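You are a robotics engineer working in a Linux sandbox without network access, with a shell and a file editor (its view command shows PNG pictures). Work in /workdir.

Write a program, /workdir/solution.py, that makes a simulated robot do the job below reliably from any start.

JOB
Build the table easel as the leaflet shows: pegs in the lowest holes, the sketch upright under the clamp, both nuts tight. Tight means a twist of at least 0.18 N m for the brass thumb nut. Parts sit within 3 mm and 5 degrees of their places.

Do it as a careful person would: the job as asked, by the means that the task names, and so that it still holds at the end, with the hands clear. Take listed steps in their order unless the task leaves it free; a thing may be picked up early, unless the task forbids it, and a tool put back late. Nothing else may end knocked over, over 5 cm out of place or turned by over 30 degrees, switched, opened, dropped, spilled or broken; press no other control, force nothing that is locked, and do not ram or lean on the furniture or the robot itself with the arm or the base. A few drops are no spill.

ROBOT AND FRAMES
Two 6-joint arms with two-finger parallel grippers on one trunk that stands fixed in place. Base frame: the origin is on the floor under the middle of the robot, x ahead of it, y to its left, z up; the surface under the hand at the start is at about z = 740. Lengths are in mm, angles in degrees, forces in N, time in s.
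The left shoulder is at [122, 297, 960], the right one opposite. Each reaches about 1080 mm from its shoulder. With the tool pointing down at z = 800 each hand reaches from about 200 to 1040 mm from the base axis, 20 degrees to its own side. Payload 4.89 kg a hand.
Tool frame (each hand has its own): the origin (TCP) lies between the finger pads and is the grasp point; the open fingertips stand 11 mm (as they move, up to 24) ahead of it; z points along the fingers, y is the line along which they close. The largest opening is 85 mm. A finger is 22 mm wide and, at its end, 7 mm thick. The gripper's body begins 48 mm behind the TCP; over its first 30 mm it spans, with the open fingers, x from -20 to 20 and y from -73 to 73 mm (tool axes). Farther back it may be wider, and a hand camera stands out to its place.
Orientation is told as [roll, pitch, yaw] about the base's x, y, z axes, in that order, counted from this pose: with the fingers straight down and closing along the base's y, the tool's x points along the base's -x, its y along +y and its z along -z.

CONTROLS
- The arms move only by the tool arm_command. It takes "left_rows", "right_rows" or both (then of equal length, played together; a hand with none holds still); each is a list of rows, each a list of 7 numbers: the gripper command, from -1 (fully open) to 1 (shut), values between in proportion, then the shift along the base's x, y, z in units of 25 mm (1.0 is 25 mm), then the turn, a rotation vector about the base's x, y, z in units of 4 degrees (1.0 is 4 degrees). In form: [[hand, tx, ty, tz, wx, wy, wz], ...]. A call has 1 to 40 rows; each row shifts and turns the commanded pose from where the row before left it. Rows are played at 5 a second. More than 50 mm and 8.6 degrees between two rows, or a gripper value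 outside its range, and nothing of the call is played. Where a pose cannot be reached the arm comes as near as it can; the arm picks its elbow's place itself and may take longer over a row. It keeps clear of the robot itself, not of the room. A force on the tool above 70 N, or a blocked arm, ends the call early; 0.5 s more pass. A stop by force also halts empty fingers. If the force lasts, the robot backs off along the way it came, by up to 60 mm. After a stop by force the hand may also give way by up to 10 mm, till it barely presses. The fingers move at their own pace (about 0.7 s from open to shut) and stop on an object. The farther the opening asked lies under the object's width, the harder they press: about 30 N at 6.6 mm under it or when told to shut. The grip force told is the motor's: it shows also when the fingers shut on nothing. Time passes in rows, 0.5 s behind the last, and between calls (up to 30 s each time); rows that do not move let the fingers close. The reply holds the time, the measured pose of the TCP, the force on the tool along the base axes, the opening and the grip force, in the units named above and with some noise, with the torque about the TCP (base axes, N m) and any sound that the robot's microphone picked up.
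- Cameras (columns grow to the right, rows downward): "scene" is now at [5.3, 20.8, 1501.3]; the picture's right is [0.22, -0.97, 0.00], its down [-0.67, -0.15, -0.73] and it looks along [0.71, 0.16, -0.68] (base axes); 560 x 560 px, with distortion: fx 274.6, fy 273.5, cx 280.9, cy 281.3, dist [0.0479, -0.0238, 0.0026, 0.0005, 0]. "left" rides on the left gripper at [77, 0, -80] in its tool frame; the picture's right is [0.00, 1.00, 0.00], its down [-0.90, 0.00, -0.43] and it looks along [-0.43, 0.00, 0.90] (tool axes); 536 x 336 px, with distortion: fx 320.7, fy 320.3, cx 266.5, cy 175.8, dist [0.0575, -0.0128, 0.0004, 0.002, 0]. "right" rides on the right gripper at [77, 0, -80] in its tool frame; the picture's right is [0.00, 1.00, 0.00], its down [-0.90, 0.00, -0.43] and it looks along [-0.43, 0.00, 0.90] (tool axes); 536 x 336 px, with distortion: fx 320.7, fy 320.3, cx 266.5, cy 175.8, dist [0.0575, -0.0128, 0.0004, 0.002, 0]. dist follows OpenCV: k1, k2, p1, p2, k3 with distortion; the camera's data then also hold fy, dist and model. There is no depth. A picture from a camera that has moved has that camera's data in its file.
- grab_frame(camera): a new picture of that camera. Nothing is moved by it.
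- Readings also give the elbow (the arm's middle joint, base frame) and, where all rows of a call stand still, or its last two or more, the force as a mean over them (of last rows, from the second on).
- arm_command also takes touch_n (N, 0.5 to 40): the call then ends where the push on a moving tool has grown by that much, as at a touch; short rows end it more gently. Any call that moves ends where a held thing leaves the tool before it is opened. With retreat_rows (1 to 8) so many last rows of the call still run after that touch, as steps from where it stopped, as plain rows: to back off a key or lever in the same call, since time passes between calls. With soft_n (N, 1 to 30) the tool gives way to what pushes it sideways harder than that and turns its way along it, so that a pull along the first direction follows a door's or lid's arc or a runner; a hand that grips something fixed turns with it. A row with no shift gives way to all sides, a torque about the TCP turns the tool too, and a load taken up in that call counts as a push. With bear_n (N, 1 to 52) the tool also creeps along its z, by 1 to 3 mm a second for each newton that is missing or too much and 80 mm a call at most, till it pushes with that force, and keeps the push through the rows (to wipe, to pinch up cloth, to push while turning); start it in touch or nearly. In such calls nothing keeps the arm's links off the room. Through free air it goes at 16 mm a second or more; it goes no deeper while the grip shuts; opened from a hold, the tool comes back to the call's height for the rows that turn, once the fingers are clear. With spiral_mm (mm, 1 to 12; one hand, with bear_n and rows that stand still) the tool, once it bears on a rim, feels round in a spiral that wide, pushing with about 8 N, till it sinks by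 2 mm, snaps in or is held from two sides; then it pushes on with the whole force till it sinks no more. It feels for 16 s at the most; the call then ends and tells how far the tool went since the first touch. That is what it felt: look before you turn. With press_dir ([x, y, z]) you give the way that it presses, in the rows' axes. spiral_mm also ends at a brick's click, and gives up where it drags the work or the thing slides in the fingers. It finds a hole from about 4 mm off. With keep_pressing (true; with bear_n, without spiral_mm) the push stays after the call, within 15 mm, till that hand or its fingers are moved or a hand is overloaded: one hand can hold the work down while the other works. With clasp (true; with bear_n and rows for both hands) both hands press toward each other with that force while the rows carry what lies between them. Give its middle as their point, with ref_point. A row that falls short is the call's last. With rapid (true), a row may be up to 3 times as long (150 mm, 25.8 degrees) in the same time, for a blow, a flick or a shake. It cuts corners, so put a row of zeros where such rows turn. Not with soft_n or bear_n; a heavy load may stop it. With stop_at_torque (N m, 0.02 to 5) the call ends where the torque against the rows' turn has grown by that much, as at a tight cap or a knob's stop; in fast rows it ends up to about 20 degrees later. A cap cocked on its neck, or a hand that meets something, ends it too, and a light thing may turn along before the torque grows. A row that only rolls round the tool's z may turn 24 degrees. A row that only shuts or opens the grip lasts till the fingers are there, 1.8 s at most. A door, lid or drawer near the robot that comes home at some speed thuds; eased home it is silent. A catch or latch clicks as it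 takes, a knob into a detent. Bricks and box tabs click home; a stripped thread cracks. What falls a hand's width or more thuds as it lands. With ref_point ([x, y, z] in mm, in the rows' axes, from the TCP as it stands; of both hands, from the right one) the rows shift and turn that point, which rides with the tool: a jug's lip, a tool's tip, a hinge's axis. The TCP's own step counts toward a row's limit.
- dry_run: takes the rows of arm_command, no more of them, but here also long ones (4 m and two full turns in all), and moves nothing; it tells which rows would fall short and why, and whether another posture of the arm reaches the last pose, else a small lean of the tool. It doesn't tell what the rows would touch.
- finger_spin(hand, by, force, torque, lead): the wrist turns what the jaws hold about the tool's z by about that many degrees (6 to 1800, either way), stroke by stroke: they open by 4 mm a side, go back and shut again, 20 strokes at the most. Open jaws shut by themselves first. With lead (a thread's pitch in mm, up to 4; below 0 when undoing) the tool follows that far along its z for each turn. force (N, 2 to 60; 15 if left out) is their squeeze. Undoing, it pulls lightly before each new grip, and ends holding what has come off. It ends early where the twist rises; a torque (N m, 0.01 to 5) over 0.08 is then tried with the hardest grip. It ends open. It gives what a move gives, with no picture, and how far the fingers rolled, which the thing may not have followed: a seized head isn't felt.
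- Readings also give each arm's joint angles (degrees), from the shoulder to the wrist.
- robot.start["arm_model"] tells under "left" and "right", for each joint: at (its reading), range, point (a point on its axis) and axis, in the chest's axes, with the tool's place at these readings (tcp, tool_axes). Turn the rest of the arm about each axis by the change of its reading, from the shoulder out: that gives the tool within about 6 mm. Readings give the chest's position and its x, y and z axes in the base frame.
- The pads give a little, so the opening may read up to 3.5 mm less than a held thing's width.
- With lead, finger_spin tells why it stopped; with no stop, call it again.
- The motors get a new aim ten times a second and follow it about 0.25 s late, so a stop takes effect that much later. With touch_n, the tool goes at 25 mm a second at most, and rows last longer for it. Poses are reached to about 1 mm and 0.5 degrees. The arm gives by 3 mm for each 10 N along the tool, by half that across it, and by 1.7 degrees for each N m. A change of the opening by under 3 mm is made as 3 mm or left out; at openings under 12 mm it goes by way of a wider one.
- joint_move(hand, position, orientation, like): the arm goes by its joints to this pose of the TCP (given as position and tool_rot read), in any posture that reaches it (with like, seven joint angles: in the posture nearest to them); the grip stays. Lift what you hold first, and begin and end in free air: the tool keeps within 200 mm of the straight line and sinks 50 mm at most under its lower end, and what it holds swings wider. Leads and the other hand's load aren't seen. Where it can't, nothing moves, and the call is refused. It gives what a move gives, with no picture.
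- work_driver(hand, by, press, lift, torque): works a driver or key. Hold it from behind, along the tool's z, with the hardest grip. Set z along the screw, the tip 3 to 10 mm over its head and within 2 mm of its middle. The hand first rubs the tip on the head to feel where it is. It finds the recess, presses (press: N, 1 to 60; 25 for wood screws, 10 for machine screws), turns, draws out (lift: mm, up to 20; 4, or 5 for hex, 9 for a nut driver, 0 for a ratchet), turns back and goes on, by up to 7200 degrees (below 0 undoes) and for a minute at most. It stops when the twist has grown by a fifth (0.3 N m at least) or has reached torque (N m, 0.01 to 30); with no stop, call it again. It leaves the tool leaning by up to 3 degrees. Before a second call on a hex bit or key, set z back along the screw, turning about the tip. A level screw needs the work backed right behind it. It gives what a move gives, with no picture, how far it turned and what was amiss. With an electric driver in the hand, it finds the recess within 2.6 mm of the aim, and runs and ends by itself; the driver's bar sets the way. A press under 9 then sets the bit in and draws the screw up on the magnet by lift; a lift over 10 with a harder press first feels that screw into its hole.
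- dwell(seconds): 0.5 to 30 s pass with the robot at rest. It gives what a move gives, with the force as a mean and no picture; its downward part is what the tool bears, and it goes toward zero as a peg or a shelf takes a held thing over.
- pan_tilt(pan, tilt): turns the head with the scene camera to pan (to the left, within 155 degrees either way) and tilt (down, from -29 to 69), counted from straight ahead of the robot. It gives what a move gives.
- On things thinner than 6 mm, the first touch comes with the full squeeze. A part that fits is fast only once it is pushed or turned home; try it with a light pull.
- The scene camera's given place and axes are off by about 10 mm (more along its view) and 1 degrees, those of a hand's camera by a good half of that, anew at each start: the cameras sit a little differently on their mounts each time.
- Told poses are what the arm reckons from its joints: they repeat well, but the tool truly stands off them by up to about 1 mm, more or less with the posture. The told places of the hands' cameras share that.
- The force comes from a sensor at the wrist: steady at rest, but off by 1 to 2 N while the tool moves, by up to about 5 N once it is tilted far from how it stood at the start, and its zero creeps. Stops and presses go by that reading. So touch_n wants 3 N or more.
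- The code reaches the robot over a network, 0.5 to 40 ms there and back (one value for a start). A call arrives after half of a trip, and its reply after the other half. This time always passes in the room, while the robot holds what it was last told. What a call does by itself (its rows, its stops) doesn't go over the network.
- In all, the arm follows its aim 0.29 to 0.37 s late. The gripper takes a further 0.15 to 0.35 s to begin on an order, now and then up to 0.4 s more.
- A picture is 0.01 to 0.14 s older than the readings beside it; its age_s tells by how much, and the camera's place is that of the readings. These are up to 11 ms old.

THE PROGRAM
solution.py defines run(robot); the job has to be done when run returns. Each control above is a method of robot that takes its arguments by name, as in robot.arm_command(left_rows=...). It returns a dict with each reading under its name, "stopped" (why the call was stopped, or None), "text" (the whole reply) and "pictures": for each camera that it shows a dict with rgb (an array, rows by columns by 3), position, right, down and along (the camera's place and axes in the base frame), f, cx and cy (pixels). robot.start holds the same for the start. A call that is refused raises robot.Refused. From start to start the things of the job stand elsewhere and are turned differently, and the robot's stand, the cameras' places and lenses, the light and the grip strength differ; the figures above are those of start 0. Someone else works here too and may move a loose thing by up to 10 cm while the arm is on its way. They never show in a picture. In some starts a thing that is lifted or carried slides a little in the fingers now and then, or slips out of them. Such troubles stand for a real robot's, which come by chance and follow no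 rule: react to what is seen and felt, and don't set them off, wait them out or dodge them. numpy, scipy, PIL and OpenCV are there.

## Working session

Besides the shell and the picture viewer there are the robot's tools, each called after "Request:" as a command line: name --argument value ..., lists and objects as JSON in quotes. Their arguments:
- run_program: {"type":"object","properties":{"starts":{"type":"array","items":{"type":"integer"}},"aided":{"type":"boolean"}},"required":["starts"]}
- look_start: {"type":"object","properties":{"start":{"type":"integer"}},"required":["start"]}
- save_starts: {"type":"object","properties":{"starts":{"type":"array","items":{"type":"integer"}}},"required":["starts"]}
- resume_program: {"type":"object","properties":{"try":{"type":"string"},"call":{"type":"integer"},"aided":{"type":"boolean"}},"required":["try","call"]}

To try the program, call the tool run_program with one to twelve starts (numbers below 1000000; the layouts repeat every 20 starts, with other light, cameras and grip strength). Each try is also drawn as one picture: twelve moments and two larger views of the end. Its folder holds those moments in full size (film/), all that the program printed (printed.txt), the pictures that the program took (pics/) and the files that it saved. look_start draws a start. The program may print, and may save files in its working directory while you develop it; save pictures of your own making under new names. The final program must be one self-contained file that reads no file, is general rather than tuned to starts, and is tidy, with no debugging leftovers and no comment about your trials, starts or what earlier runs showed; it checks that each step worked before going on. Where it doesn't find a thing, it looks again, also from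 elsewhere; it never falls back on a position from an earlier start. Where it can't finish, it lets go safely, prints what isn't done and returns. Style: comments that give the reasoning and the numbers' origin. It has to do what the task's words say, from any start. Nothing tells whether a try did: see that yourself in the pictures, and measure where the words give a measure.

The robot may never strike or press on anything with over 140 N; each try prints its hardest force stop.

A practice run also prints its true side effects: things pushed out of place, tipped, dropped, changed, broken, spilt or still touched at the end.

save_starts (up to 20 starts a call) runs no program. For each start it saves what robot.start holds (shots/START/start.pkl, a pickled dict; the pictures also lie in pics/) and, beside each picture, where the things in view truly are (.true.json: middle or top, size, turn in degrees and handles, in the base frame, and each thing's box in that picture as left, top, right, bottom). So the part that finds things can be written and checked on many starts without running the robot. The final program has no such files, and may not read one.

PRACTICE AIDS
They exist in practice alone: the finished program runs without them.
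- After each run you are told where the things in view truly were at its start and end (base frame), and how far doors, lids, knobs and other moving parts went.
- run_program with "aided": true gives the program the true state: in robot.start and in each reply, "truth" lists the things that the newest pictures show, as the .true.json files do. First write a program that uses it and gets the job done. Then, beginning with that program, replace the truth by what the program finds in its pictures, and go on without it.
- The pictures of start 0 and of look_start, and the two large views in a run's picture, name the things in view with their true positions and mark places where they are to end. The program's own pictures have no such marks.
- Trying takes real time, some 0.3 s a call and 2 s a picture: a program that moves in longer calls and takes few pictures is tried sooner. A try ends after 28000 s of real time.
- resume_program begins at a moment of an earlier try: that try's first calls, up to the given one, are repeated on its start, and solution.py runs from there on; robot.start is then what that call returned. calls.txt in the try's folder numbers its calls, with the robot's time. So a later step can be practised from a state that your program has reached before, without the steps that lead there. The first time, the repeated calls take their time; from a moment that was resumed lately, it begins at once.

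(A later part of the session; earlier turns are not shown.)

```bash
cd /workdir/dev && python3 - <<'E'
from ed import *
sub('p8_hands.py','(shift(-5, 0, -4.5), 21, 22, 0, 2), (shift(5, 0, -4.5), 21, -22, 0, 3)','(shift(-5, 0, -4), 21, 22, 0, 2), (shift(5, 0, -4), 21, -22, 0, 3)')
sub('p9_job.py','Fitting([10], 4.5,','Fitting([10], 5.3,')
E
(timeout 500 python3 t_plan.py 9 19 -v > /tmp/pa.txt 2>&1 &  timeout 500 python3 t_plan.py 12 -v > /tmp/pb.txt 2>&1; wait); grep -v "down\|shut\|arrived" /tmp/pa.txt | cut -c1-250 | grep "spot\|^[0-9]"; grep -v "down\|shut\|arrived" /tmp/pb.txt | cut -c1-250; python3 - <<'E'
from t_dbg import *
for s in (9,12):
    W=world(s); print(s,[(t.kind,*t.middle()[:2].round().astype(int).tolist(),round(heading(t.pose[:3,2 if t.kind=='upright' else 0]))) for t in W.things])
E
```

```text
  spot [620. 120.] 20 0 98.63258462098054 cup
  spot [620. 140.] -20 0 100.09897322217492 canvas
  spot [650. 120.] 0 0 99.0 ledge
  spot [640. 160.] -10 0 107.0 ledge
  spot [650. 140.] -30 0 118.0 ledge
  spot [680. 120.] -10 0 119.0 ledge
  spot [680. 130.] 10 0 121.0 ledge
  spot [600. 160.] 0 1 122.0 ledge
  spot [680. 160.] 0 0 122.0 ledge
  spot [670. 140.] 30 0 128.0 ledge
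  spot [630. 150.] 10 1 140.0 ledge
9  bas:L0>(620,120) base(620,120,20) | upr:L0 upr:L-1 peg:L0 peg:L-3 led:L-12>(608,447) led:L0 can:R-7 cla:L0 rai:L0 was:L-5 was:L-6 nut:L-2 nut:L-3 cup:R-2 rows 1175 45s
  spot [618.94  76.15] 6 0 -32.052052488473436 cup
19  base(618,76,6) | upr:L0 upr:L-1 peg:L-1 peg:R-3 led:L0 can:R-1 cla:L0 rai:L0 was:L-5 was:R-5 nut:L-2 nut:L-3 cup:R-2 rows 1055 40s
  spot [640. -30.] -30 0 91.0 cup
  spot [640. -60.] -20 0 92.0 upright
  spot [660. -10.] -20 0 92.0 upright
  spot [610.   0.] 0 1 95.0 upright
  spot [600. -40.] -10 1 103.0 upright
  spot [610. -30.] 10 1 106.0 upright
  spot [610. -10.] -20 1 107.0 upright
  spot [600.  30.] 30 1 111.0 upright
  spot [660.   0.] 0 1 120.0 upright
  spot [630. -20.] 30 1 124.0 upright
  spot [660. -20.] 20 1 134.0 upright
  spot [680.  20.] -10 1 139.0 upright
take base left merit -0.4 cost 0.0 opening 60
take upright left merit -3.8 cost 1.0 opening 44
12  bas:L-0>(640,-30) base(640,-30,-29) | upr:L-4  !!!! no hand can bring a upright to its place rows 165 17s
9 [('base', 631, 122, -179), ('leaflet', 984, 482, -93), ('canvas', 904, -28, -99), ('holder', 904, -28, -99), ('block', 659, -128, -89), ('ledge', 906, 142, 162), ('clamp', 736, 431, -78), ('upright', 533, 380, 95), ('upright', 656, 429, 92), ('rail', 844, 449, -83), ('cup', 544, -46, 0), ('peg', 790, -22, 0), ('peg', 534, 13, 0), ('nut', 632, -189, -89), ('nut', 688, -188, -89), ('washer', 634, -59, -89), ('washer', 635, -114, -89)]
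12 [('base', 748, 18, 7), ('leaflet', 893, 411, -92), ('canvas', 746, -218, -104), ('holder', 746, -218, -104), ('block', 573, -299, -98), ('ledge', 592, 332, -91), ('clamp', 673, 224, -90), ('upright', 525, 324, 90), ('upright', 446, 275, 74), ('rail', 743, 277, 85), ('cup', 558, 83, 0), ('peg', 499, -9, 0), ('peg', 432, -157, 0), ('nut', 537, -355, -98), ('nut', 593, -362, -98), ('washer', 559, -226, -98), ('washer', 551, -281, -98)]
```

```bash
cd /workdir/dev && python3 - <<'E'
from t_dbg import *
W=world(12)
for a in W.arms: a.aim=a.pose=a.rest
W.base.pose=shift(640,-30,740)@rz(-120)
u=W.loose('upright')
for k in (0,1):
    among,hold,thing=W.best_way('upright',STEPS[k][1]); print(k,len(among),sorted([(round(h.merit),h.arm.side[0]) for h in among])[::-1][:8],hold and hold.merit,thing.middle())
    if hold: thing.place=STEPS[k][1]; thing.pose=W.base.pose@thing.place
first=W.holds(thing,thing.pose); print(len(first),[(round(h.merit),h.arm.side[0],h.grip.cost) for h in first[:8]])
sp=list(W.free_spots(thing,[W.base.footprint(40)])); print(len(sp))
n=0
for i,s in enumerate(sp):
    a=bool(W.holds(thing,s,first)); b=bool(W.holds(thing,s,among))
    if a or b: 
        n+=1
        if n<12 or (a and b and n<400): print(i,s[:2,3],round(heading(s[:3,2])),a,b)
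        if a and b: break
print(W.top)
E
```

```text
0 22 [(0, 'r'), (0, 'r'), (0, 'r'), (0, 'r'), (-1, 'r'), (-1, 'r'), (-1, 'r'), (-1, 'r')] -3.785417140281133 [524.99 323.58 748.  ]
1 18 [(0, 'r'), (0, 'r'), (0, 'l'), (0, 'l'), (0, 'l'), (0, 'l'), (-1, 'r'), (-1, 'r')] None [445.82 275.4  743.83]
0 []
246
0 [447.57 147.7 ] 74 False True
1 [512.43 392.3 ] -106 False True
2 [447.57 117.7 ] 74 False True
3 [512.43 362.3 ] -106 False True
4 [722.3  447.57] 164 False True
5 [477.7  512.43] -16 False True
6 [447.57 177.7 ] 74 False True
7 [512.43 422.3 ] -106 False True
8 [447.57  87.7 ] 74 False True
9 [512.43 332.3 ] -106 False True
10 [542.43 482.3 ] -106 False True
[[1044.   22.]
 [1042.  126.]
 [ 938.  690.]
 [ 932.  696.]
 [ 826.  698.]
 [ 414.  698.]
 [ 388.  696.]
 [ 382.  690.]
 [ 380.   18.]
 [ 380.   14.]
 [ 382. -590.]
 [ 388. -596.]
 [ 444. -598.]
 [1000. -598.]
 [1030. -596.]
 [1036. -590.]
 [1042. -570.]
 [1044. -276.]]
```

```bash
cd /workdir/dev && wc -l p*.py && cat build.py && cat p9_job.py
```

```text
   83 p1_geometry.py
   96 p2_shapes.py
  157 p3_parts.py
  151 p4_fit.py
  205 p5_arm.py
  171 p6_room.py
  206 p7_sight.py
  226 p8_hands.py
  554 p9_job.py
 1849 total
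# build.py [final] [strict] [stop=N] [resume=TRY:STEP] [extra files]
import sys,glob,pickle,base64
src=''.join(open(p).read() for p in sorted(glob.glob('/workdir/dev/p[0-9]*_*.py')))
args=sys.argv[1:]; kv=dict(a.split('=') for a in args if '=' in a)
if 'final' in args: src=''.join(l for l in src.splitlines(True) if not l.rstrip().endswith('#DEV'))
else:
    res=None
    if 'resume' in kv:
        t,k=kv['resume'].split(':'); raw=open(f'/workdir/runs/{t}/state_{int(k):02d}.pkl','rb').read(); res=base64.b64encode(raw).decode()
        tm=pickle.loads(raw)['time']; calls=[l.split() for l in open(f'/workdir/runs/{t}/calls.txt')]
        print('resume at call',[c for c in calls if abs(float(c[1])-tm)<.16],tm)
    src+='\n\n'+open('/workdir/dev/x_dev.py').read()+f'\nSTRICT={"strict" in args}\nSTOP={kv.get("stop",99)}\nRESUME={res!r}\n'
    for e in args:
        if e.endswith('.py'): src+='\n\n'+open('/workdir/dev/'+e).read()
open('/workdir/solution.py','w').write(src)
print(len(src.splitlines()),'lines')


# ---------------------------------------------------------------------------
# The job.
# ---------------------------------------------------------------------------
# The leaflet's steps: each part, and its place in the base's frame.
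STEPS = [("upright", FEET @ shift(side * SPAN)) for side in (1, -1)]
STEPS += [("peg", EASEL @ shift(side * SPAN, 8, LOW_HOLE) @ rx(90)) for side in (1, -1)]
STEPS += [("ledge", EASEL @ shift(0, 0, LEDGE_Z)),
          ("canvas", EASEL @ shift(0, -16.5, LEDGE_Z + BOARD)),
          ("clamp", EASEL @ shift(0, 0, LEDGE_Z + BOARD + CANVAS[2])),
          ("rail", EASEL @ shift(0, 0, POST))]
STEPS += [(kind, EASEL @ shift(side * SPAN, 0, POST + BOARD + z)) for kind, z in (("washer", 0), ("nut", 2)) for side in (-1, 1)]
STEPS += [("cup", RECESS @ shift(0, 0, -11))]
COUNTS = collections.Counter(kind for kind, _ in STEPS)
MOVABLE = list(COUNTS)
LIGHT = ("upright", "peg", "ledge", "clamp", "rail", "cup")     # these may be laid aside
RETREAT = 45.0      # how far the hand backs straight off a seated part

# How a part goes home along its own z. gates: how far from its place it must pass a rim, the
# first where it meets its mates; stop: how far from its place the fingers must leave it;
# push: the force that shows that it is home, in N; looks: where it is held while the camera
# measures the mates, as (lengthwise, towards the front, over the first gate). A board hides
# what is under it, so it is held aside, and lengthwise once so that the far stud shows too.
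Fitting = collections.namedtuple("Fitting", "gates stop push looks")
FITTINGS = {
    "upright": Fitting([SOCKET_DEPTH], 0, 20, [(0, 0, 25), (0, 0, 5)]),
    "peg": Fitting([16], 0, 26, [(0, 0, 25), (0, 0, 5)]),
    "ledge": Fitting([STUD_TIP - LEDGE_Z, POST - LEDGE_Z], 0, 5, [(0, 42, 25)]),
    "canvas": Fitting([6], 0, 3, [(0, 15, 25)]),
    "clamp": Fitting([49, 21, 6], 0, 6, [(0, 55, 25), (70, 55, 25)]),
    "rail": Fitting([STUD_TIP - POST], 0, 6, [(0, 40, 25), (70, 40, 25)]),
    "washer": Fitting([10], 5.3, 3, [(0, 0, 27), (0, 25, 14), (0, -25, 14)]),
    "nut": Fitting([8], 5.3, 3, [(0, 0, 27), (0, 25, 14), (0, -25, 14)]),
    "cup": Fitting([11, 7], 0, 9, [(0, 0, 40)]),
}
# Where a part is tried again when it lands on a rim, in mm from the first aim. The narrowest
# lead-in, a stud's, catches it from 1.2 mm off, so these leave no gaps.
PROBES = [(0, 0)] + [(1.9 * np.cos(a), 1.9 * np.sin(a)) for a in np.radians([0, 180, 60, 240, 120, 300])]

# The camera's x, y (to the arm's own side) and height over the table, the tool's pitch and
# yaw, and the opening. Together the two arms' views cover the table from several sides.
SURVEY = [(560, 420, 540, 15, 0, 85), (730, 400, 500, -5, 0, 50), (780, 440, 450, 5, -75, 85),
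          (680, 90, 490, -5, 0, 85), (540, 70, 520, 15, 0, 50), (620, 40, 450, 5, 70, 85)]
# Close views of the base: the tool's pitch and yaw, the distance and the opening.
CLOSE_UPS = [(0, 0, 400, 85), (-25, 70, 330, 60), (-30, 0, 280, 85), (-10, -45, 360, 60), (10, -90, 400, 85)]


class Job(Hands):
    base = None

    def built(self, kinds=None):
        return [t for t in self.things if t.place is not None and (kinds is None or t.kind in kinds)]

    def move_easel(self, move):
        for thing in self.built():
            thing.pose = move @ thing.pose

    # -- Looking ------------------------------------------------------------
    def tour(self, round_number):
        """Views of the whole table; each further round takes them from other places. What
        stands there may be unknown, so the arms stay over the canvas and the leaflet."""
        unknown = [Thing("unknown", shift(x, 0, self.table), plain_shape((depth, 1600, height)))
                   for x, depth, height in ((600, 400, 140), (1100, 640, 275))]
        self.things += unknown
        dx, dy, dyaw = ((0, 0, 0), (-50, 70, 25), (20, -70, -25))[round_number % 3]
        views = []
        try:
            for arm in self.arms:
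                self.park(self.other(arm))
                for x, y, height, pitch, yaw, arm.opening in SURVEY:
                    tool = rz(arm.sign * (yaw + dyaw)) @ ry(pitch) @ DOWN
                    eye = np.array([x + dx, arm.sign * (y + dy), self.table + height])
                    views += self.view_from(arm, moved(tool, eye - (tool @ CAMERA)[:3, 3]))
        finally:
            self.things = [t for t in self.things if t not in unknown]
        return views

    def view_from(self, arm, tool):
        """A list of one view, or of none if the arm cannot get there."""
        poses = self.route(arm, tool)
        return [] if poses is None or arm.play(poses) else [arm.look()]

    def first_sight(self, views):
        """Learn the table's tints, and the cameras' mounts from the base, which way round
        ever its edges fit best."""
        for arm in self.arms:
            tints = np.vstack([v.tints()[~v.blind] for v in views if v.arm is arm])
            arm.teal = np.median(tints[tints[:, 0] < -0.13], 0)
        trials = []
        for _, place, under in Plan(views, self.table).candidates("base", False):
            results = []
            for arm in self.arms:
                arm.mount = CAMERA
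                results.append((*calibrate(arm, [v for v in views if v.arm is arm], place @ under), arm.mount))
            trials.append((sum(edges for _, edges, _ in results) / 2, results))
        edges, results = max(trials, key=lambda trial: trial[0], default=(0, None))
        log("first sight", edges, [(untwist(inv(CAMERA) @ m), b[2, 3]) for b, _, m in results])  #DEV
        if edges < 0.6:
            raise Trouble("the base is not in sight")
        for arm, (_, _, mount) in zip(self.arms, results):
            arm.mount = mount
        for view in views:
            view.hang()
        self.table = np.mean([base[2, 3] for base, _, _ in results])
        self.base = Thing("base", results[0][0])
        self.base.place = shift()
        self.things = [self.base]

    def survey(self, round_number):
        """Find the easel and all loose things anew."""
        views = self.tour(round_number)
        if self.base is None:
            self.first_sight(views)
        plan = Plan(views, self.table)
        if self.top is None:
            self.top = plan.top
        self.things = self.built()
        guesses = [self.base.pose] + [place @ under for _, place, under in plan.candidates("base", False)]
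        fits = []
        for guess in guesses:
            parts = [Thing(t.kind, guess @ t.place) for t in self.things]
            move, edges = fit(views, parts, guess, FROM_AFAR, (), (14, 8, 4, 2.5))
            fits.append((edges, move @ guess))
        edges, pose = max(fits, key=lambda found: found[0])
        if edges < 0.4:
            raise Trouble("the easel is not in sight")
        self.move_easel(pose @ inv(self.base.pose))
        for thing in self.things:
            plan.strike_out(thing)

        def add(kind, pose):
            self.things.append(Thing(kind, pose))
            plan.strike_out(self.things[-1])

        def missing(kind):
            return COUNTS.get(kind, 1) - sum(t.kind == kind for t in self.things)

        for kind in LOOKS:
            for _ in range(missing(kind)):
                merit, pose = plan.find(kind, self.solids())
                if merit < 0.6 and kind in MOVABLE:
                    merit, pose = plan.find(kind, self.solids(), anywhere=True)
                log("  found", kind, "%.2f" % merit, pose is not None and (pose[:3, 3], round(heading(pose[:3, 0]))))  #DEV
                if merit < 0.45:
                    break
                add(kind, pose)
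                if kind == "canvas" and pose[2, 3] > self.table + 4 and pose[2, 2] > 0.9:
                    add("holder", moved(pose, (0, 0, -8)))
                if kind == "block":
                    self.things[-1].pose = block = max((pose, pose @ rz(180)), key=lambda T: sum(
                        plan.brass(T @ seat) for seat in SEATS["nut"] + SEATS["washer"]))
                    for small, seats in SEATS.items():
                        for seat in seats:
                            part = Thing(small, block @ seat)
                            move, edges = fit(views, [part], part.pose, (2, 2, 1e-3, 1e-3, 1e-3, 1e-3), self.solids())
                            log("  seat", small, edges, plan.brass(part.pose))  #DEV
                            if missing(small) and (edges > 0.7 if small == "peg" else plan.brass(part.pose) > 0.35):
                                add(small, move @ part.pose)

    def measure(self):
        """Close views of the base fix each camera's mount more exactly than the far ones."""
        centre, heights = apply(self.base.pose, (0, 0, 30)), []
        for arm in self.arms:
            self.park(self.other(arm))
            views = []
            for pitch, yaw, distance, arm.opening in CLOSE_UPS:
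                tool = rz(-arm.sign * yaw) @ ry(pitch) @ DOWN
                views += self.view_from(arm, moved(tool, centre - apply(tool @ CAMERA, (0, 0, distance))))
            mount = arm.mount
            pose, edges = calibrate(arm, views, self.base.pose, self.solids([self.base]))
            log("measure", arm.side, len(views), edges, untwist(inv(CAMERA) @ arm.mount), pose[:3, 3], heading(pose[:3, 0]))  #DEV
            if edges < 0.6:
                arm.mount = mount
                raise Trouble("the base is not where it was")
            self.base.pose = pose
            heights.append(pose[2, 3])
        for thing in self.things:
            thing.pose = moved(thing.pose, (0, 0, np.mean(heights) - (pose[2, 3] if thing is self.base else self.table)))
        self.table = np.mean(heights)

    # -- Planning -----------------------------------------------------------
    def station(self, goal, tool, fitting, look=(0, 0, 25)):
        """The tool's pose for one of a fitting's looks; tool is its pose in the part's frame."""
        lengthwise, aside, height = look
        T = goal @ shift(0, 0, fitting.gates[0] + height) @ tool
        front = T[:3, 1] * (-1 if T[:3, 1] @ self.base.pose[:3, 1] > 0 else 1)
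        return moved(T, aside * front + lengthwise * np.cross(T[:3, 1], goal[:3, 2]))

    def seatings(self, thing, place):
        """The arms and grips that can seat a thing, each with its best turn of the place."""
        fitting = FITTINGS[thing.kind]
        found = {}
        for arm in self.arms:
            obstacles = self.obstacles(arm, [thing], [self.other(arm).rest])

            def merit(goal, grip):
                way_in = [self.station(goal, grip.tool, fitting, fitting.looks[0])]
                way_in += [goal @ shift(0, 0, h) @ grip.tool for h in np.linspace(fitting.gates[0] + 8, fitting.stop, 4)]
                # A peg is seen best, and the hand is highest, with the camera straight above it.
                if way_in[0][2, 2] > -0.3 or (thing.kind == "peg" and abs(way_in[0][2, 1]) > 0.2):
                    return -np.inf
                room = self.room_along(arm, way_in, obstacles, grip.width, close=True, enough=ENOUGH)
                if room >= ENOUGH:
                    way_out = [way_in[-1] @ shift(0, 0, -d) for d in (0, 20, RETREAT)]
                    room = min(room, self.room_along(arm, way_out, obstacles, grip.width + 12, close=True))
                return min(room, AMPLE) - AMPLE + self.ease(arm, way_in[0]) if room >= ENOUGH else -np.inf

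            known = {}      # many pairs of grip and turn put the tool in the same pose
            for grip, way in itertools.product((g for g in grips(thing.kind) if g.builds), likenesses(thing.kind)):
                key = ((way @ grip.tool).round(3) + 0).tobytes()
                if key not in known:
                    known[key] = merit(self.base.pose @ place @ way, grip)
                if known[key] - grip.cost > found.get((arm, grip), [-np.inf])[0]:
                    found[arm, grip] = Hold(known[key] - grip.cost, arm, grip, None, place @ way)
        return list(found.values())

    def best_way(self, kind, place):
        """The holds that can seat a part of that kind; and the best of them that can also
        take one where it lies, or None, with that part."""
        if not self.loose(kind):
            raise Trouble("no %s is in sight" % kind)
        among = self.seatings(self.loose(kind)[0], place)
        options = [(hold, thing) for thing in self.loose(kind) for hold in self.holds(thing, thing.pose, among)]
        return among, *max(options, key=lambda option: option[0].merit, default=(None, self.loose(kind)[0]))

    def rehearse(self, base_pose, skip=()):
        """Go through the steps in thought, with the base at that pose. Yields for each the
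        room as it will then be and the result of best_way. The skipped things are left out."""
        stage = copy.copy(self)
        stage.base = Thing("base", base_pose)
        stage.things = [stage.base] + [t for t in self.things if t is not self.base and t not in skip]
        for kind, place in STEPS:
            if stage.loose(kind):
                among, hold, thing = stage.best_way(kind, place)
                yield stage, among, hold, thing
                stage.things.remove(thing)
            stage.things.append(Thing(kind, base_pose @ place))
            stage.things[-1].place = place

    def base_spot(self):
        """Where to build: facing the robot and about 600 mm ahead, as the arms hardly reach
        the nuts beyond 700. Costs are in mm from there. Parts in the way can be laid aside;
        the block, the canvas and the leaflet stay where they are."""
        others = [(t, t.footprint()) for t in self.things if t is not self.base]
        wishes = [(shift(x, y, self.table) @ rz(yaw - 90), 0) for x in range(540, 730, 10)
< truncated lines 274-312 >
...t(40)]),
                              lambda spot: stage.holds(thing, spot, among))

    # -- Building -----------------------------------------------------------
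    def build(self, kind, place):
        """Fetch a part and seat it. One that no grip takes straight there is first laid
        down where one does, or freed of a neighbour."""
        keep_off = [self.base.footprint(40)]
        for _ in range(3):
            among, hold, thing = self.best_way(kind, place)
            if hold:
                self.take(thing, hold)
                return self.seat(hold.arm, hold.place)
            if not among:
                break
            if any(self.shift_to(thing, self.free_spots(thing, keep_off), lambda spot: self.holds(thing, spot, among))
                   for thing in self.loose(kind)):
                continue
            neighbours = [t for thing in self.loose(kind) if not self.holds(thing, thing.pose) for t in self.loose()
                          if t is not thing and t.kind in LIGHT and self.holds(thing, thing.pose, but=[t])]
            if not any(self.shift_to(t, self.free_spots(t, keep_off + [t.footprint(30)])) for t in neighbours):
                break
        raise Trouble("no hand can bring a %s to its place" % kind)

    def brace(self, arm, busy):
        """Press the base down while the other hand goes through the busy poses: a peg takes
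        more force than the 6 N at which the base slides. With 48 N on the plate's front half,
        friction holds 40 N in line with the peg, and 20 N from the plate's far end."""
        obstacles = self.obstacles(arm, [self.base], busy)
        with_base = self.obstacles(arm, (), busy)
        peg_x = apply(inv(self.base.pose), busy[0][:3, 3])[0]
        points = [(x, y) for x in (-108, -75, -45, -15, 15, 45, 75, 108) for y in (-55, -35, -12)
                  if np.hypot(*RECESS[:2, 3] - (x, y)) > 32]
        ways = itertools.product(points, (15, 30, 42), range(0, 360, 30), range(0, 360, 45))
        arm.opening, tried = 0, 0
        for (x, y), lean, towards, roll in sorted(ways, key=lambda way: abs(way[0][0] - peg_x) + 2 * way[1]):
            touch = self.base.pose @ shift(x, y, PLATE + lean / 5) @ rz(towards) @ ry(lean) @ rz(roll) @ shift(0, 0, 24) @ DOWN
            poses = [moved(touch, (0, 0, dz)) for dz in (10, 30, 50)]
            if self.room_along(arm, poses, obstacles, 0, enough=12) < 12 or self.room_along(arm, poses, with_base, 0) < 5:
                continue
            # While the hand presses, its aim lies some 22 mm under the plate's top.
            if not self.guard_allows(arm, [poses[-1], touch, moved(touch, (0, 0, -22))], busy):
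                continue
            poses, tried = self.route(arm, poses[-1]), tried + 1
            if poses is None and tried < 12:
                continue
            if poses is None or arm.play(poses):
                break
            log("  brace", round(peg_x), x, y, lean, towards, roll)  #DEV
            arm.way_out = arm.aim
            arm.line(moved(touch, (0, 0, 8)))
            arm.play([arm.aim] * 10, bear_n=48, press_dir=[0, 0, -1], keep_pressing=True)
            log("  braced", arm.pose[:3, 3] - touch[:3, 3], arm.force)  #DEV
            return
        raise Trouble("the free hand cannot hold the base")

    def sight_easel(self, views, but=None):
        easel = [t for t in self.built() if t is not but]
        self.move_easel(shift(0, 0, self.table - self.base.pose[2, 3]))
        move, edges = fit(views, easel, self.base.pose, CLOSE_UP, self.solids(easel), (14, 8, 4, 2.5))
        log("  easel", untwist(inv(self.base.pose) @ move @ self.base.pose), edges)  #DEV
        if edges < 0.4:
            shot("lost", views[-1], easel, self.solids(easel))  #DEV
            raise Trouble("the easel is not where it was")
        self.move_easel(move)

    def line_up(self, arm, place, views):
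        """Measure the load and its mates in the same pictures, so that the camera's own
        errors cancel, and return the pose that the load is to end in."""
        thing = arm.load
        views.append(arm.look())
        self.in_hand(arm, views[-1])
        views[-1].load = placed(thing.shape, arm.pose @ thing.held)
        if len(views) == 1:
            self.sight_easel(views)
        mates = sorted(self.built(["upright"]), key=lambda t: gap(t.place, place)[0])
        if thing.kind in ("upright", "cup"):
            mates = [self.base]
        elif thing.kind in ROUND:
            mates = mates[:1]
        for mate in mates:
            # An upright may lean any way within its play, which is 3 mm at its top.
            pivot, sigma = (self.base.pose @ place, (1.5, 1.5, 1, 0.3, 0.3, 0.3)) if mate is self.base else \
                (mate.pose @ shift(0, 0, SOCKET_DEPTH / 2), (1.2, 1.2, 0.7, 0.6, 0.6, 0.3))
            move, edges = fit(views, [mate], pivot, sigma, self.solids([mate, thing]), (10, 5, 2.5))
            mate.pose = move @ mate.pose
            log("  mate", untwist(inv(pivot) @ move @ pivot), edges, "top", apply(inv(self.base.pose @ mate.place) @ mate.pose, (0, 0, POST)) - [0, 0, POST])  #DEV
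        shot("line_" + thing.kind, views[-1], mates + [Thing(thing.kind, arm.pose @ thing.held)], self.solids(mates + [thing]))  #DEV
        one, two = (t.pose @ inv(t.place) @ place for t in (mates[0], mates[-1]))
        return one @ twist(untwist(inv(one) @ two) / 2)

    def press(self, arm, goal, fitting, idle):
        """Go along the goal's z until the push is reached, in short steps at the gates, and
        give way to what pushes or twists the load aside. idle: the force and torque in free
        air. Returns how far the load then is from its place."""
        axes, drag, strains = goal[:3, :3], 0, 0
        for _ in range(80):
            load = arm.pose @ arm.load.held
            left = (inv(goal) @ load)[2, 3]
            force = (arm.force - idle[0]) @ axes
            torque = arm.torque - idle[1] + np.cross(arm.pose[:3, 3] - load[:3, 3], arm.force - idle[0]) / 1000
            log("    ", untwist(inv(goal) @ load), force, torque @ axes, arm.width)  #DEV
            # A snug part's drag grows with depth. At the first rim it is still under 9 N, and
            # at the end 5 N more than the last drag show that the part is home.
            inside = fitting.stop + 1.5 < left < fitting.gates[0] - 2
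            push = min(fitting.push, np.inf if inside else 9 if left > fitting.gates[0] - 2 else drag + 5)
            strains += force[2] > push
            if strains > (3 if inside and arm.load.kind == "upright" else 0) or left < fitting.stop - (3 if fitting.stop == 0 else 6):
                break
            drag = max(force[2], 0) if inside else drag
            step = min(left - gate - 1 for gate in fitting.gates + [-1] if left > gate - 5)
            step = 0 if force[2] > push else np.clip(step, 2.5, np.clip(fitting.gates[0] / 4, 2.5, 18))
            # The arm bends by 0.15 mm a newton sideways; under 1.5 N and 0.08 N m the readings
            # are noise. A part that jams is eased by 4 degrees a N m, twice the arm's own give.
            give = np.where(np.abs(force[:2]) > 1.5, 0.15 * force[:2], 0)
            ease = np.clip(4 * torque, -0.8, 0.8) * (np.abs(torque) > 0.08) * (inside and force[2] > 3)
            about = shift(*load[:3, 3])
            aim = moved(about @ turn(ease) @ inv(about) @ arm.aim, axes @ [*give, -step])
            stopped = arm.line(aim, 4.5, touch_n=push + 4)
            if stopped:
                log("    stopped", stopped, arm.force)  #DEV
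                strains += 1
        return (inv(goal) @ arm.pose @ arm.load.held)[2, 3]

    def insert(self, arm, goal, fitting):
        """Press the load home; where it lands on a rim, lift it and try beside that spot."""
        thing, height = arm.load, fitting.gates[0] + 2
        for tries, (dx, dy) in enumerate(PROBES):
            across = arm.pose[:3, 1]
            aim = moved(goal, dx * np.cross(goal[:3, 2], across) + dy * across)
            arm.settle(aim @ shift(0, 0, height) @ inv(thing.held))
            left = self.press(arm, aim, fitting, (arm.force, arm.torque))
            # Heights are good to 1.5 mm, so the same one again and again may well be the end.
            if left < fitting.stop + 2.5 + 0.2 * tries:
                return
            log("  stuck", dx, dy, left)  #DEV
            height = left + 3
            if min(abs(left - gate) for gate in fitting.gates) > 4.5:
                break
            arm.line(moved(arm.pose, 3 * goal[:3, 2]))
        raise Trouble("the %s sticks %.0f mm short of its place" % (thing.kind, left))

    def drive(self, arm, goal, fitting, place):
        """Push a peg home. Its hole catches it from 0.7 mm off only, finer than the arm steps,
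        so from the rim it is felt in. Once in, it is never pulled: the upright would come too."""
        thing = arm.load
        arm.settle(goal @ shift(0, 0, fitting.gates[0] + 2) @ inv(thing.held))
        idle = arm.force, arm.torque
        for _ in range(4):
            left = self.press(arm, goal, fitting, idle)
            if left > fitting.gates[0] - 2:
                arm.play([arm.aim] * 5, bear_n=8, spiral_mm=3.5, press_dir=[float(v) for v in -goal[:3, 2]])
                log("  spiral", untwist(inv(goal) @ arm.pose @ thing.held), arm.force - idle[0])  #DEV
                continue
            # The base may have slid, so the depth is measured on the upright itself.
            goal = self.line_up(arm, place, [])
            left = (inv(goal) @ arm.pose @ thing.held)[2, 3]
            log("  depth", left)  #DEV
            if left < 1.8:
                break
        if left > fitting.gates[0] - 2:
            raise Trouble("the peg does not find its hole")

    def seat(self, arm, place):
        thing, fitting = arm.load, FITTINGS[arm.load.kind]
        helper, goal, views = self.other(arm), self.base.pose @ place, []

        def station(*look):
            return self.station(goal, inv(thing.held), fitting, *look)

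        self.travel(arm, station(fitting.looks[0]))
        if thing.kind == "peg":
            home = goal @ inv(thing.held)
            self.brace(helper, [station(), goal @ shift(0, 0, -15) @ inv(thing.held), home @ shift(0, 0, -RETREAT)])
        goal = self.line_up(arm, place, views)
        arm.way_out = station()
        for look in fitting.looks[1:]:
            poses = between(arm.aim, station(look), 12)
            if self.room_along(arm, poses, self.obstacles(arm), close=True) > ENOUGH and not arm.play(poses + poses[-1:]):
                goal = self.line_up(arm, place, views)
        if any(fitting.looks[-1][:2]):
            arm.line(station((0, 0, 10)), 12)
        if thing.kind == "peg":
            self.drive(arm, goal, fitting, place)
        else:
            self.insert(arm, goal, fitting)
        if thing.kind == "nut":
            self.screw(arm)
        else:
            arm.line(moved(arm.pose, goal[:3, 2] * 0.5))
        self.let_go(arm, arm.pose @ shift(0, 0, -RETREAT))
        thing.place = EASEL @ inv(FEET) @ place if thing.kind == "upright" else place
        for part in self.built():
            part.pose = self.base.pose @ part.place
        if helper.way_out is not None:
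            helper.line(helper.way_out)
            helper.way_out = None
            self.park(helper)
        view = arm.look()
        self.sight_easel([view], thing)
        move, edges = fit([view], [thing], thing.pose, (2, 2, 4, 1, 1, 1), self.solids([thing]))
        log("  result", untwist(inv(thing.pose) @ move @ thing.pose), edges)  #DEV
        shot("done_" + thing.kind, view, [t for t in self.built() if t is not thing] + [Thing(thing.kind, move @ thing.pose)])  #DEV

    def screw(self, arm):
        """The stud's pitch is 1 mm, so the nut takes six turns. It is tightened to 0.28 N m,
        which leaves the sensor's 0.03 N m of noise three times over the 0.18 asked for."""
        for _ in range(5):
            top = arm.pose  #DEV
            arm.read(arm.robot.finger_spin(hand=arm.side, by=1800, force=20, torque=0.28, lead=1.0))
            arm.aim = arm.pose
            log("    spin", untwist(inv(top) @ arm.pose), arm.width, arm.force, arm.torque)  #DEV
            if arm.reply["stopped"]:
                break

    # -- After a mishap -----------------------------------------------------
    def clear_hands(self):
        """Back out of close quarters, and put down what a hand still holds."""
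        for arm in self.arms:
            if arm.lost:        # it is taken to lie under the hand until it is found again
                self.solids()
                thing, arm.load, arm.lost = arm.load, None, False
                thing.pose = moved(thing.pose, (0, 0, self.table - thing.outline()[:, 2].min()))
            if not arm.load and arm.opening == 0 and arm.width > 1:
                arm.jaws(arm.width + 12)
            if arm.way_out is not None:
                arm.line(arm.way_out, 8)
                arm.way_out = None
        for arm in self.arms:
            if arm.load:
                self.park(self.other(arm))
                self.put_away(arm)

    def put_away(self, arm):
        """Set the load down as it lay before: where it came from, or on the bare table."""
        thing, hold = arm.load, arm.hold
        stand_in = Thing(thing.kind, hold.source)
        spots = itertools.chain([hold.source] * (thing.kind != "canvas"), self.free_spots(stand_in, [self.base.footprint(40)]))
        for spot in itertools.islice(spots, 400):
            if self.holds(thing, spot, [hold]):
                return self.set_down(arm, spot)
        raise Trouble("there is no room to put the %s down" % thing.kind)


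def run(robot):
    job = Job(robot)
    tasks = [("setting the base", job.place_base), ("measuring", job.measure), ("making room", job.prepare)]
    tasks += [("fitting the " + kind, functools.partial(job.build, kind, place)) for kind, place in STEPS]
    troubles, unsure = 0, True
    DEV["W"], total = job, len(tasks)  #DEV
    if RESUME: del tasks[:restore(job, pickle.loads(base64.b64decode(RESUME)))]; unsure = False  #DEV
    while tasks and troubles < 6:
        try:
            if unsure:
                job.clear_hands()
                job.survey(troubles)
                unsure = False
                checkpoint(job, total - len(tasks))  #DEV
            tasks[0][1]()
            del tasks[0]
            checkpoint(job, total - len(tasks))  #DEV
            if total - len(tasks) >= STOP: return  #DEV
        except (Trouble, robot.Refused) as trouble:
            print("While %s: %s." % (tasks[0][0], trouble))
            log("TROUBLE", trouble); [shot("trouble", a.look(), [t for t in job.things if t.kind in SHAPES]) for a in job.arms if gap(a.pose, a.rest)[0] > 30]  #DEV
            if STRICT: return  #DEV
            troubles, unsure = troubles + 1, True
    print("left:", [t[0] for t in tasks])  #DEV
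    for arm in job.arms:
        job.park(arm)
```

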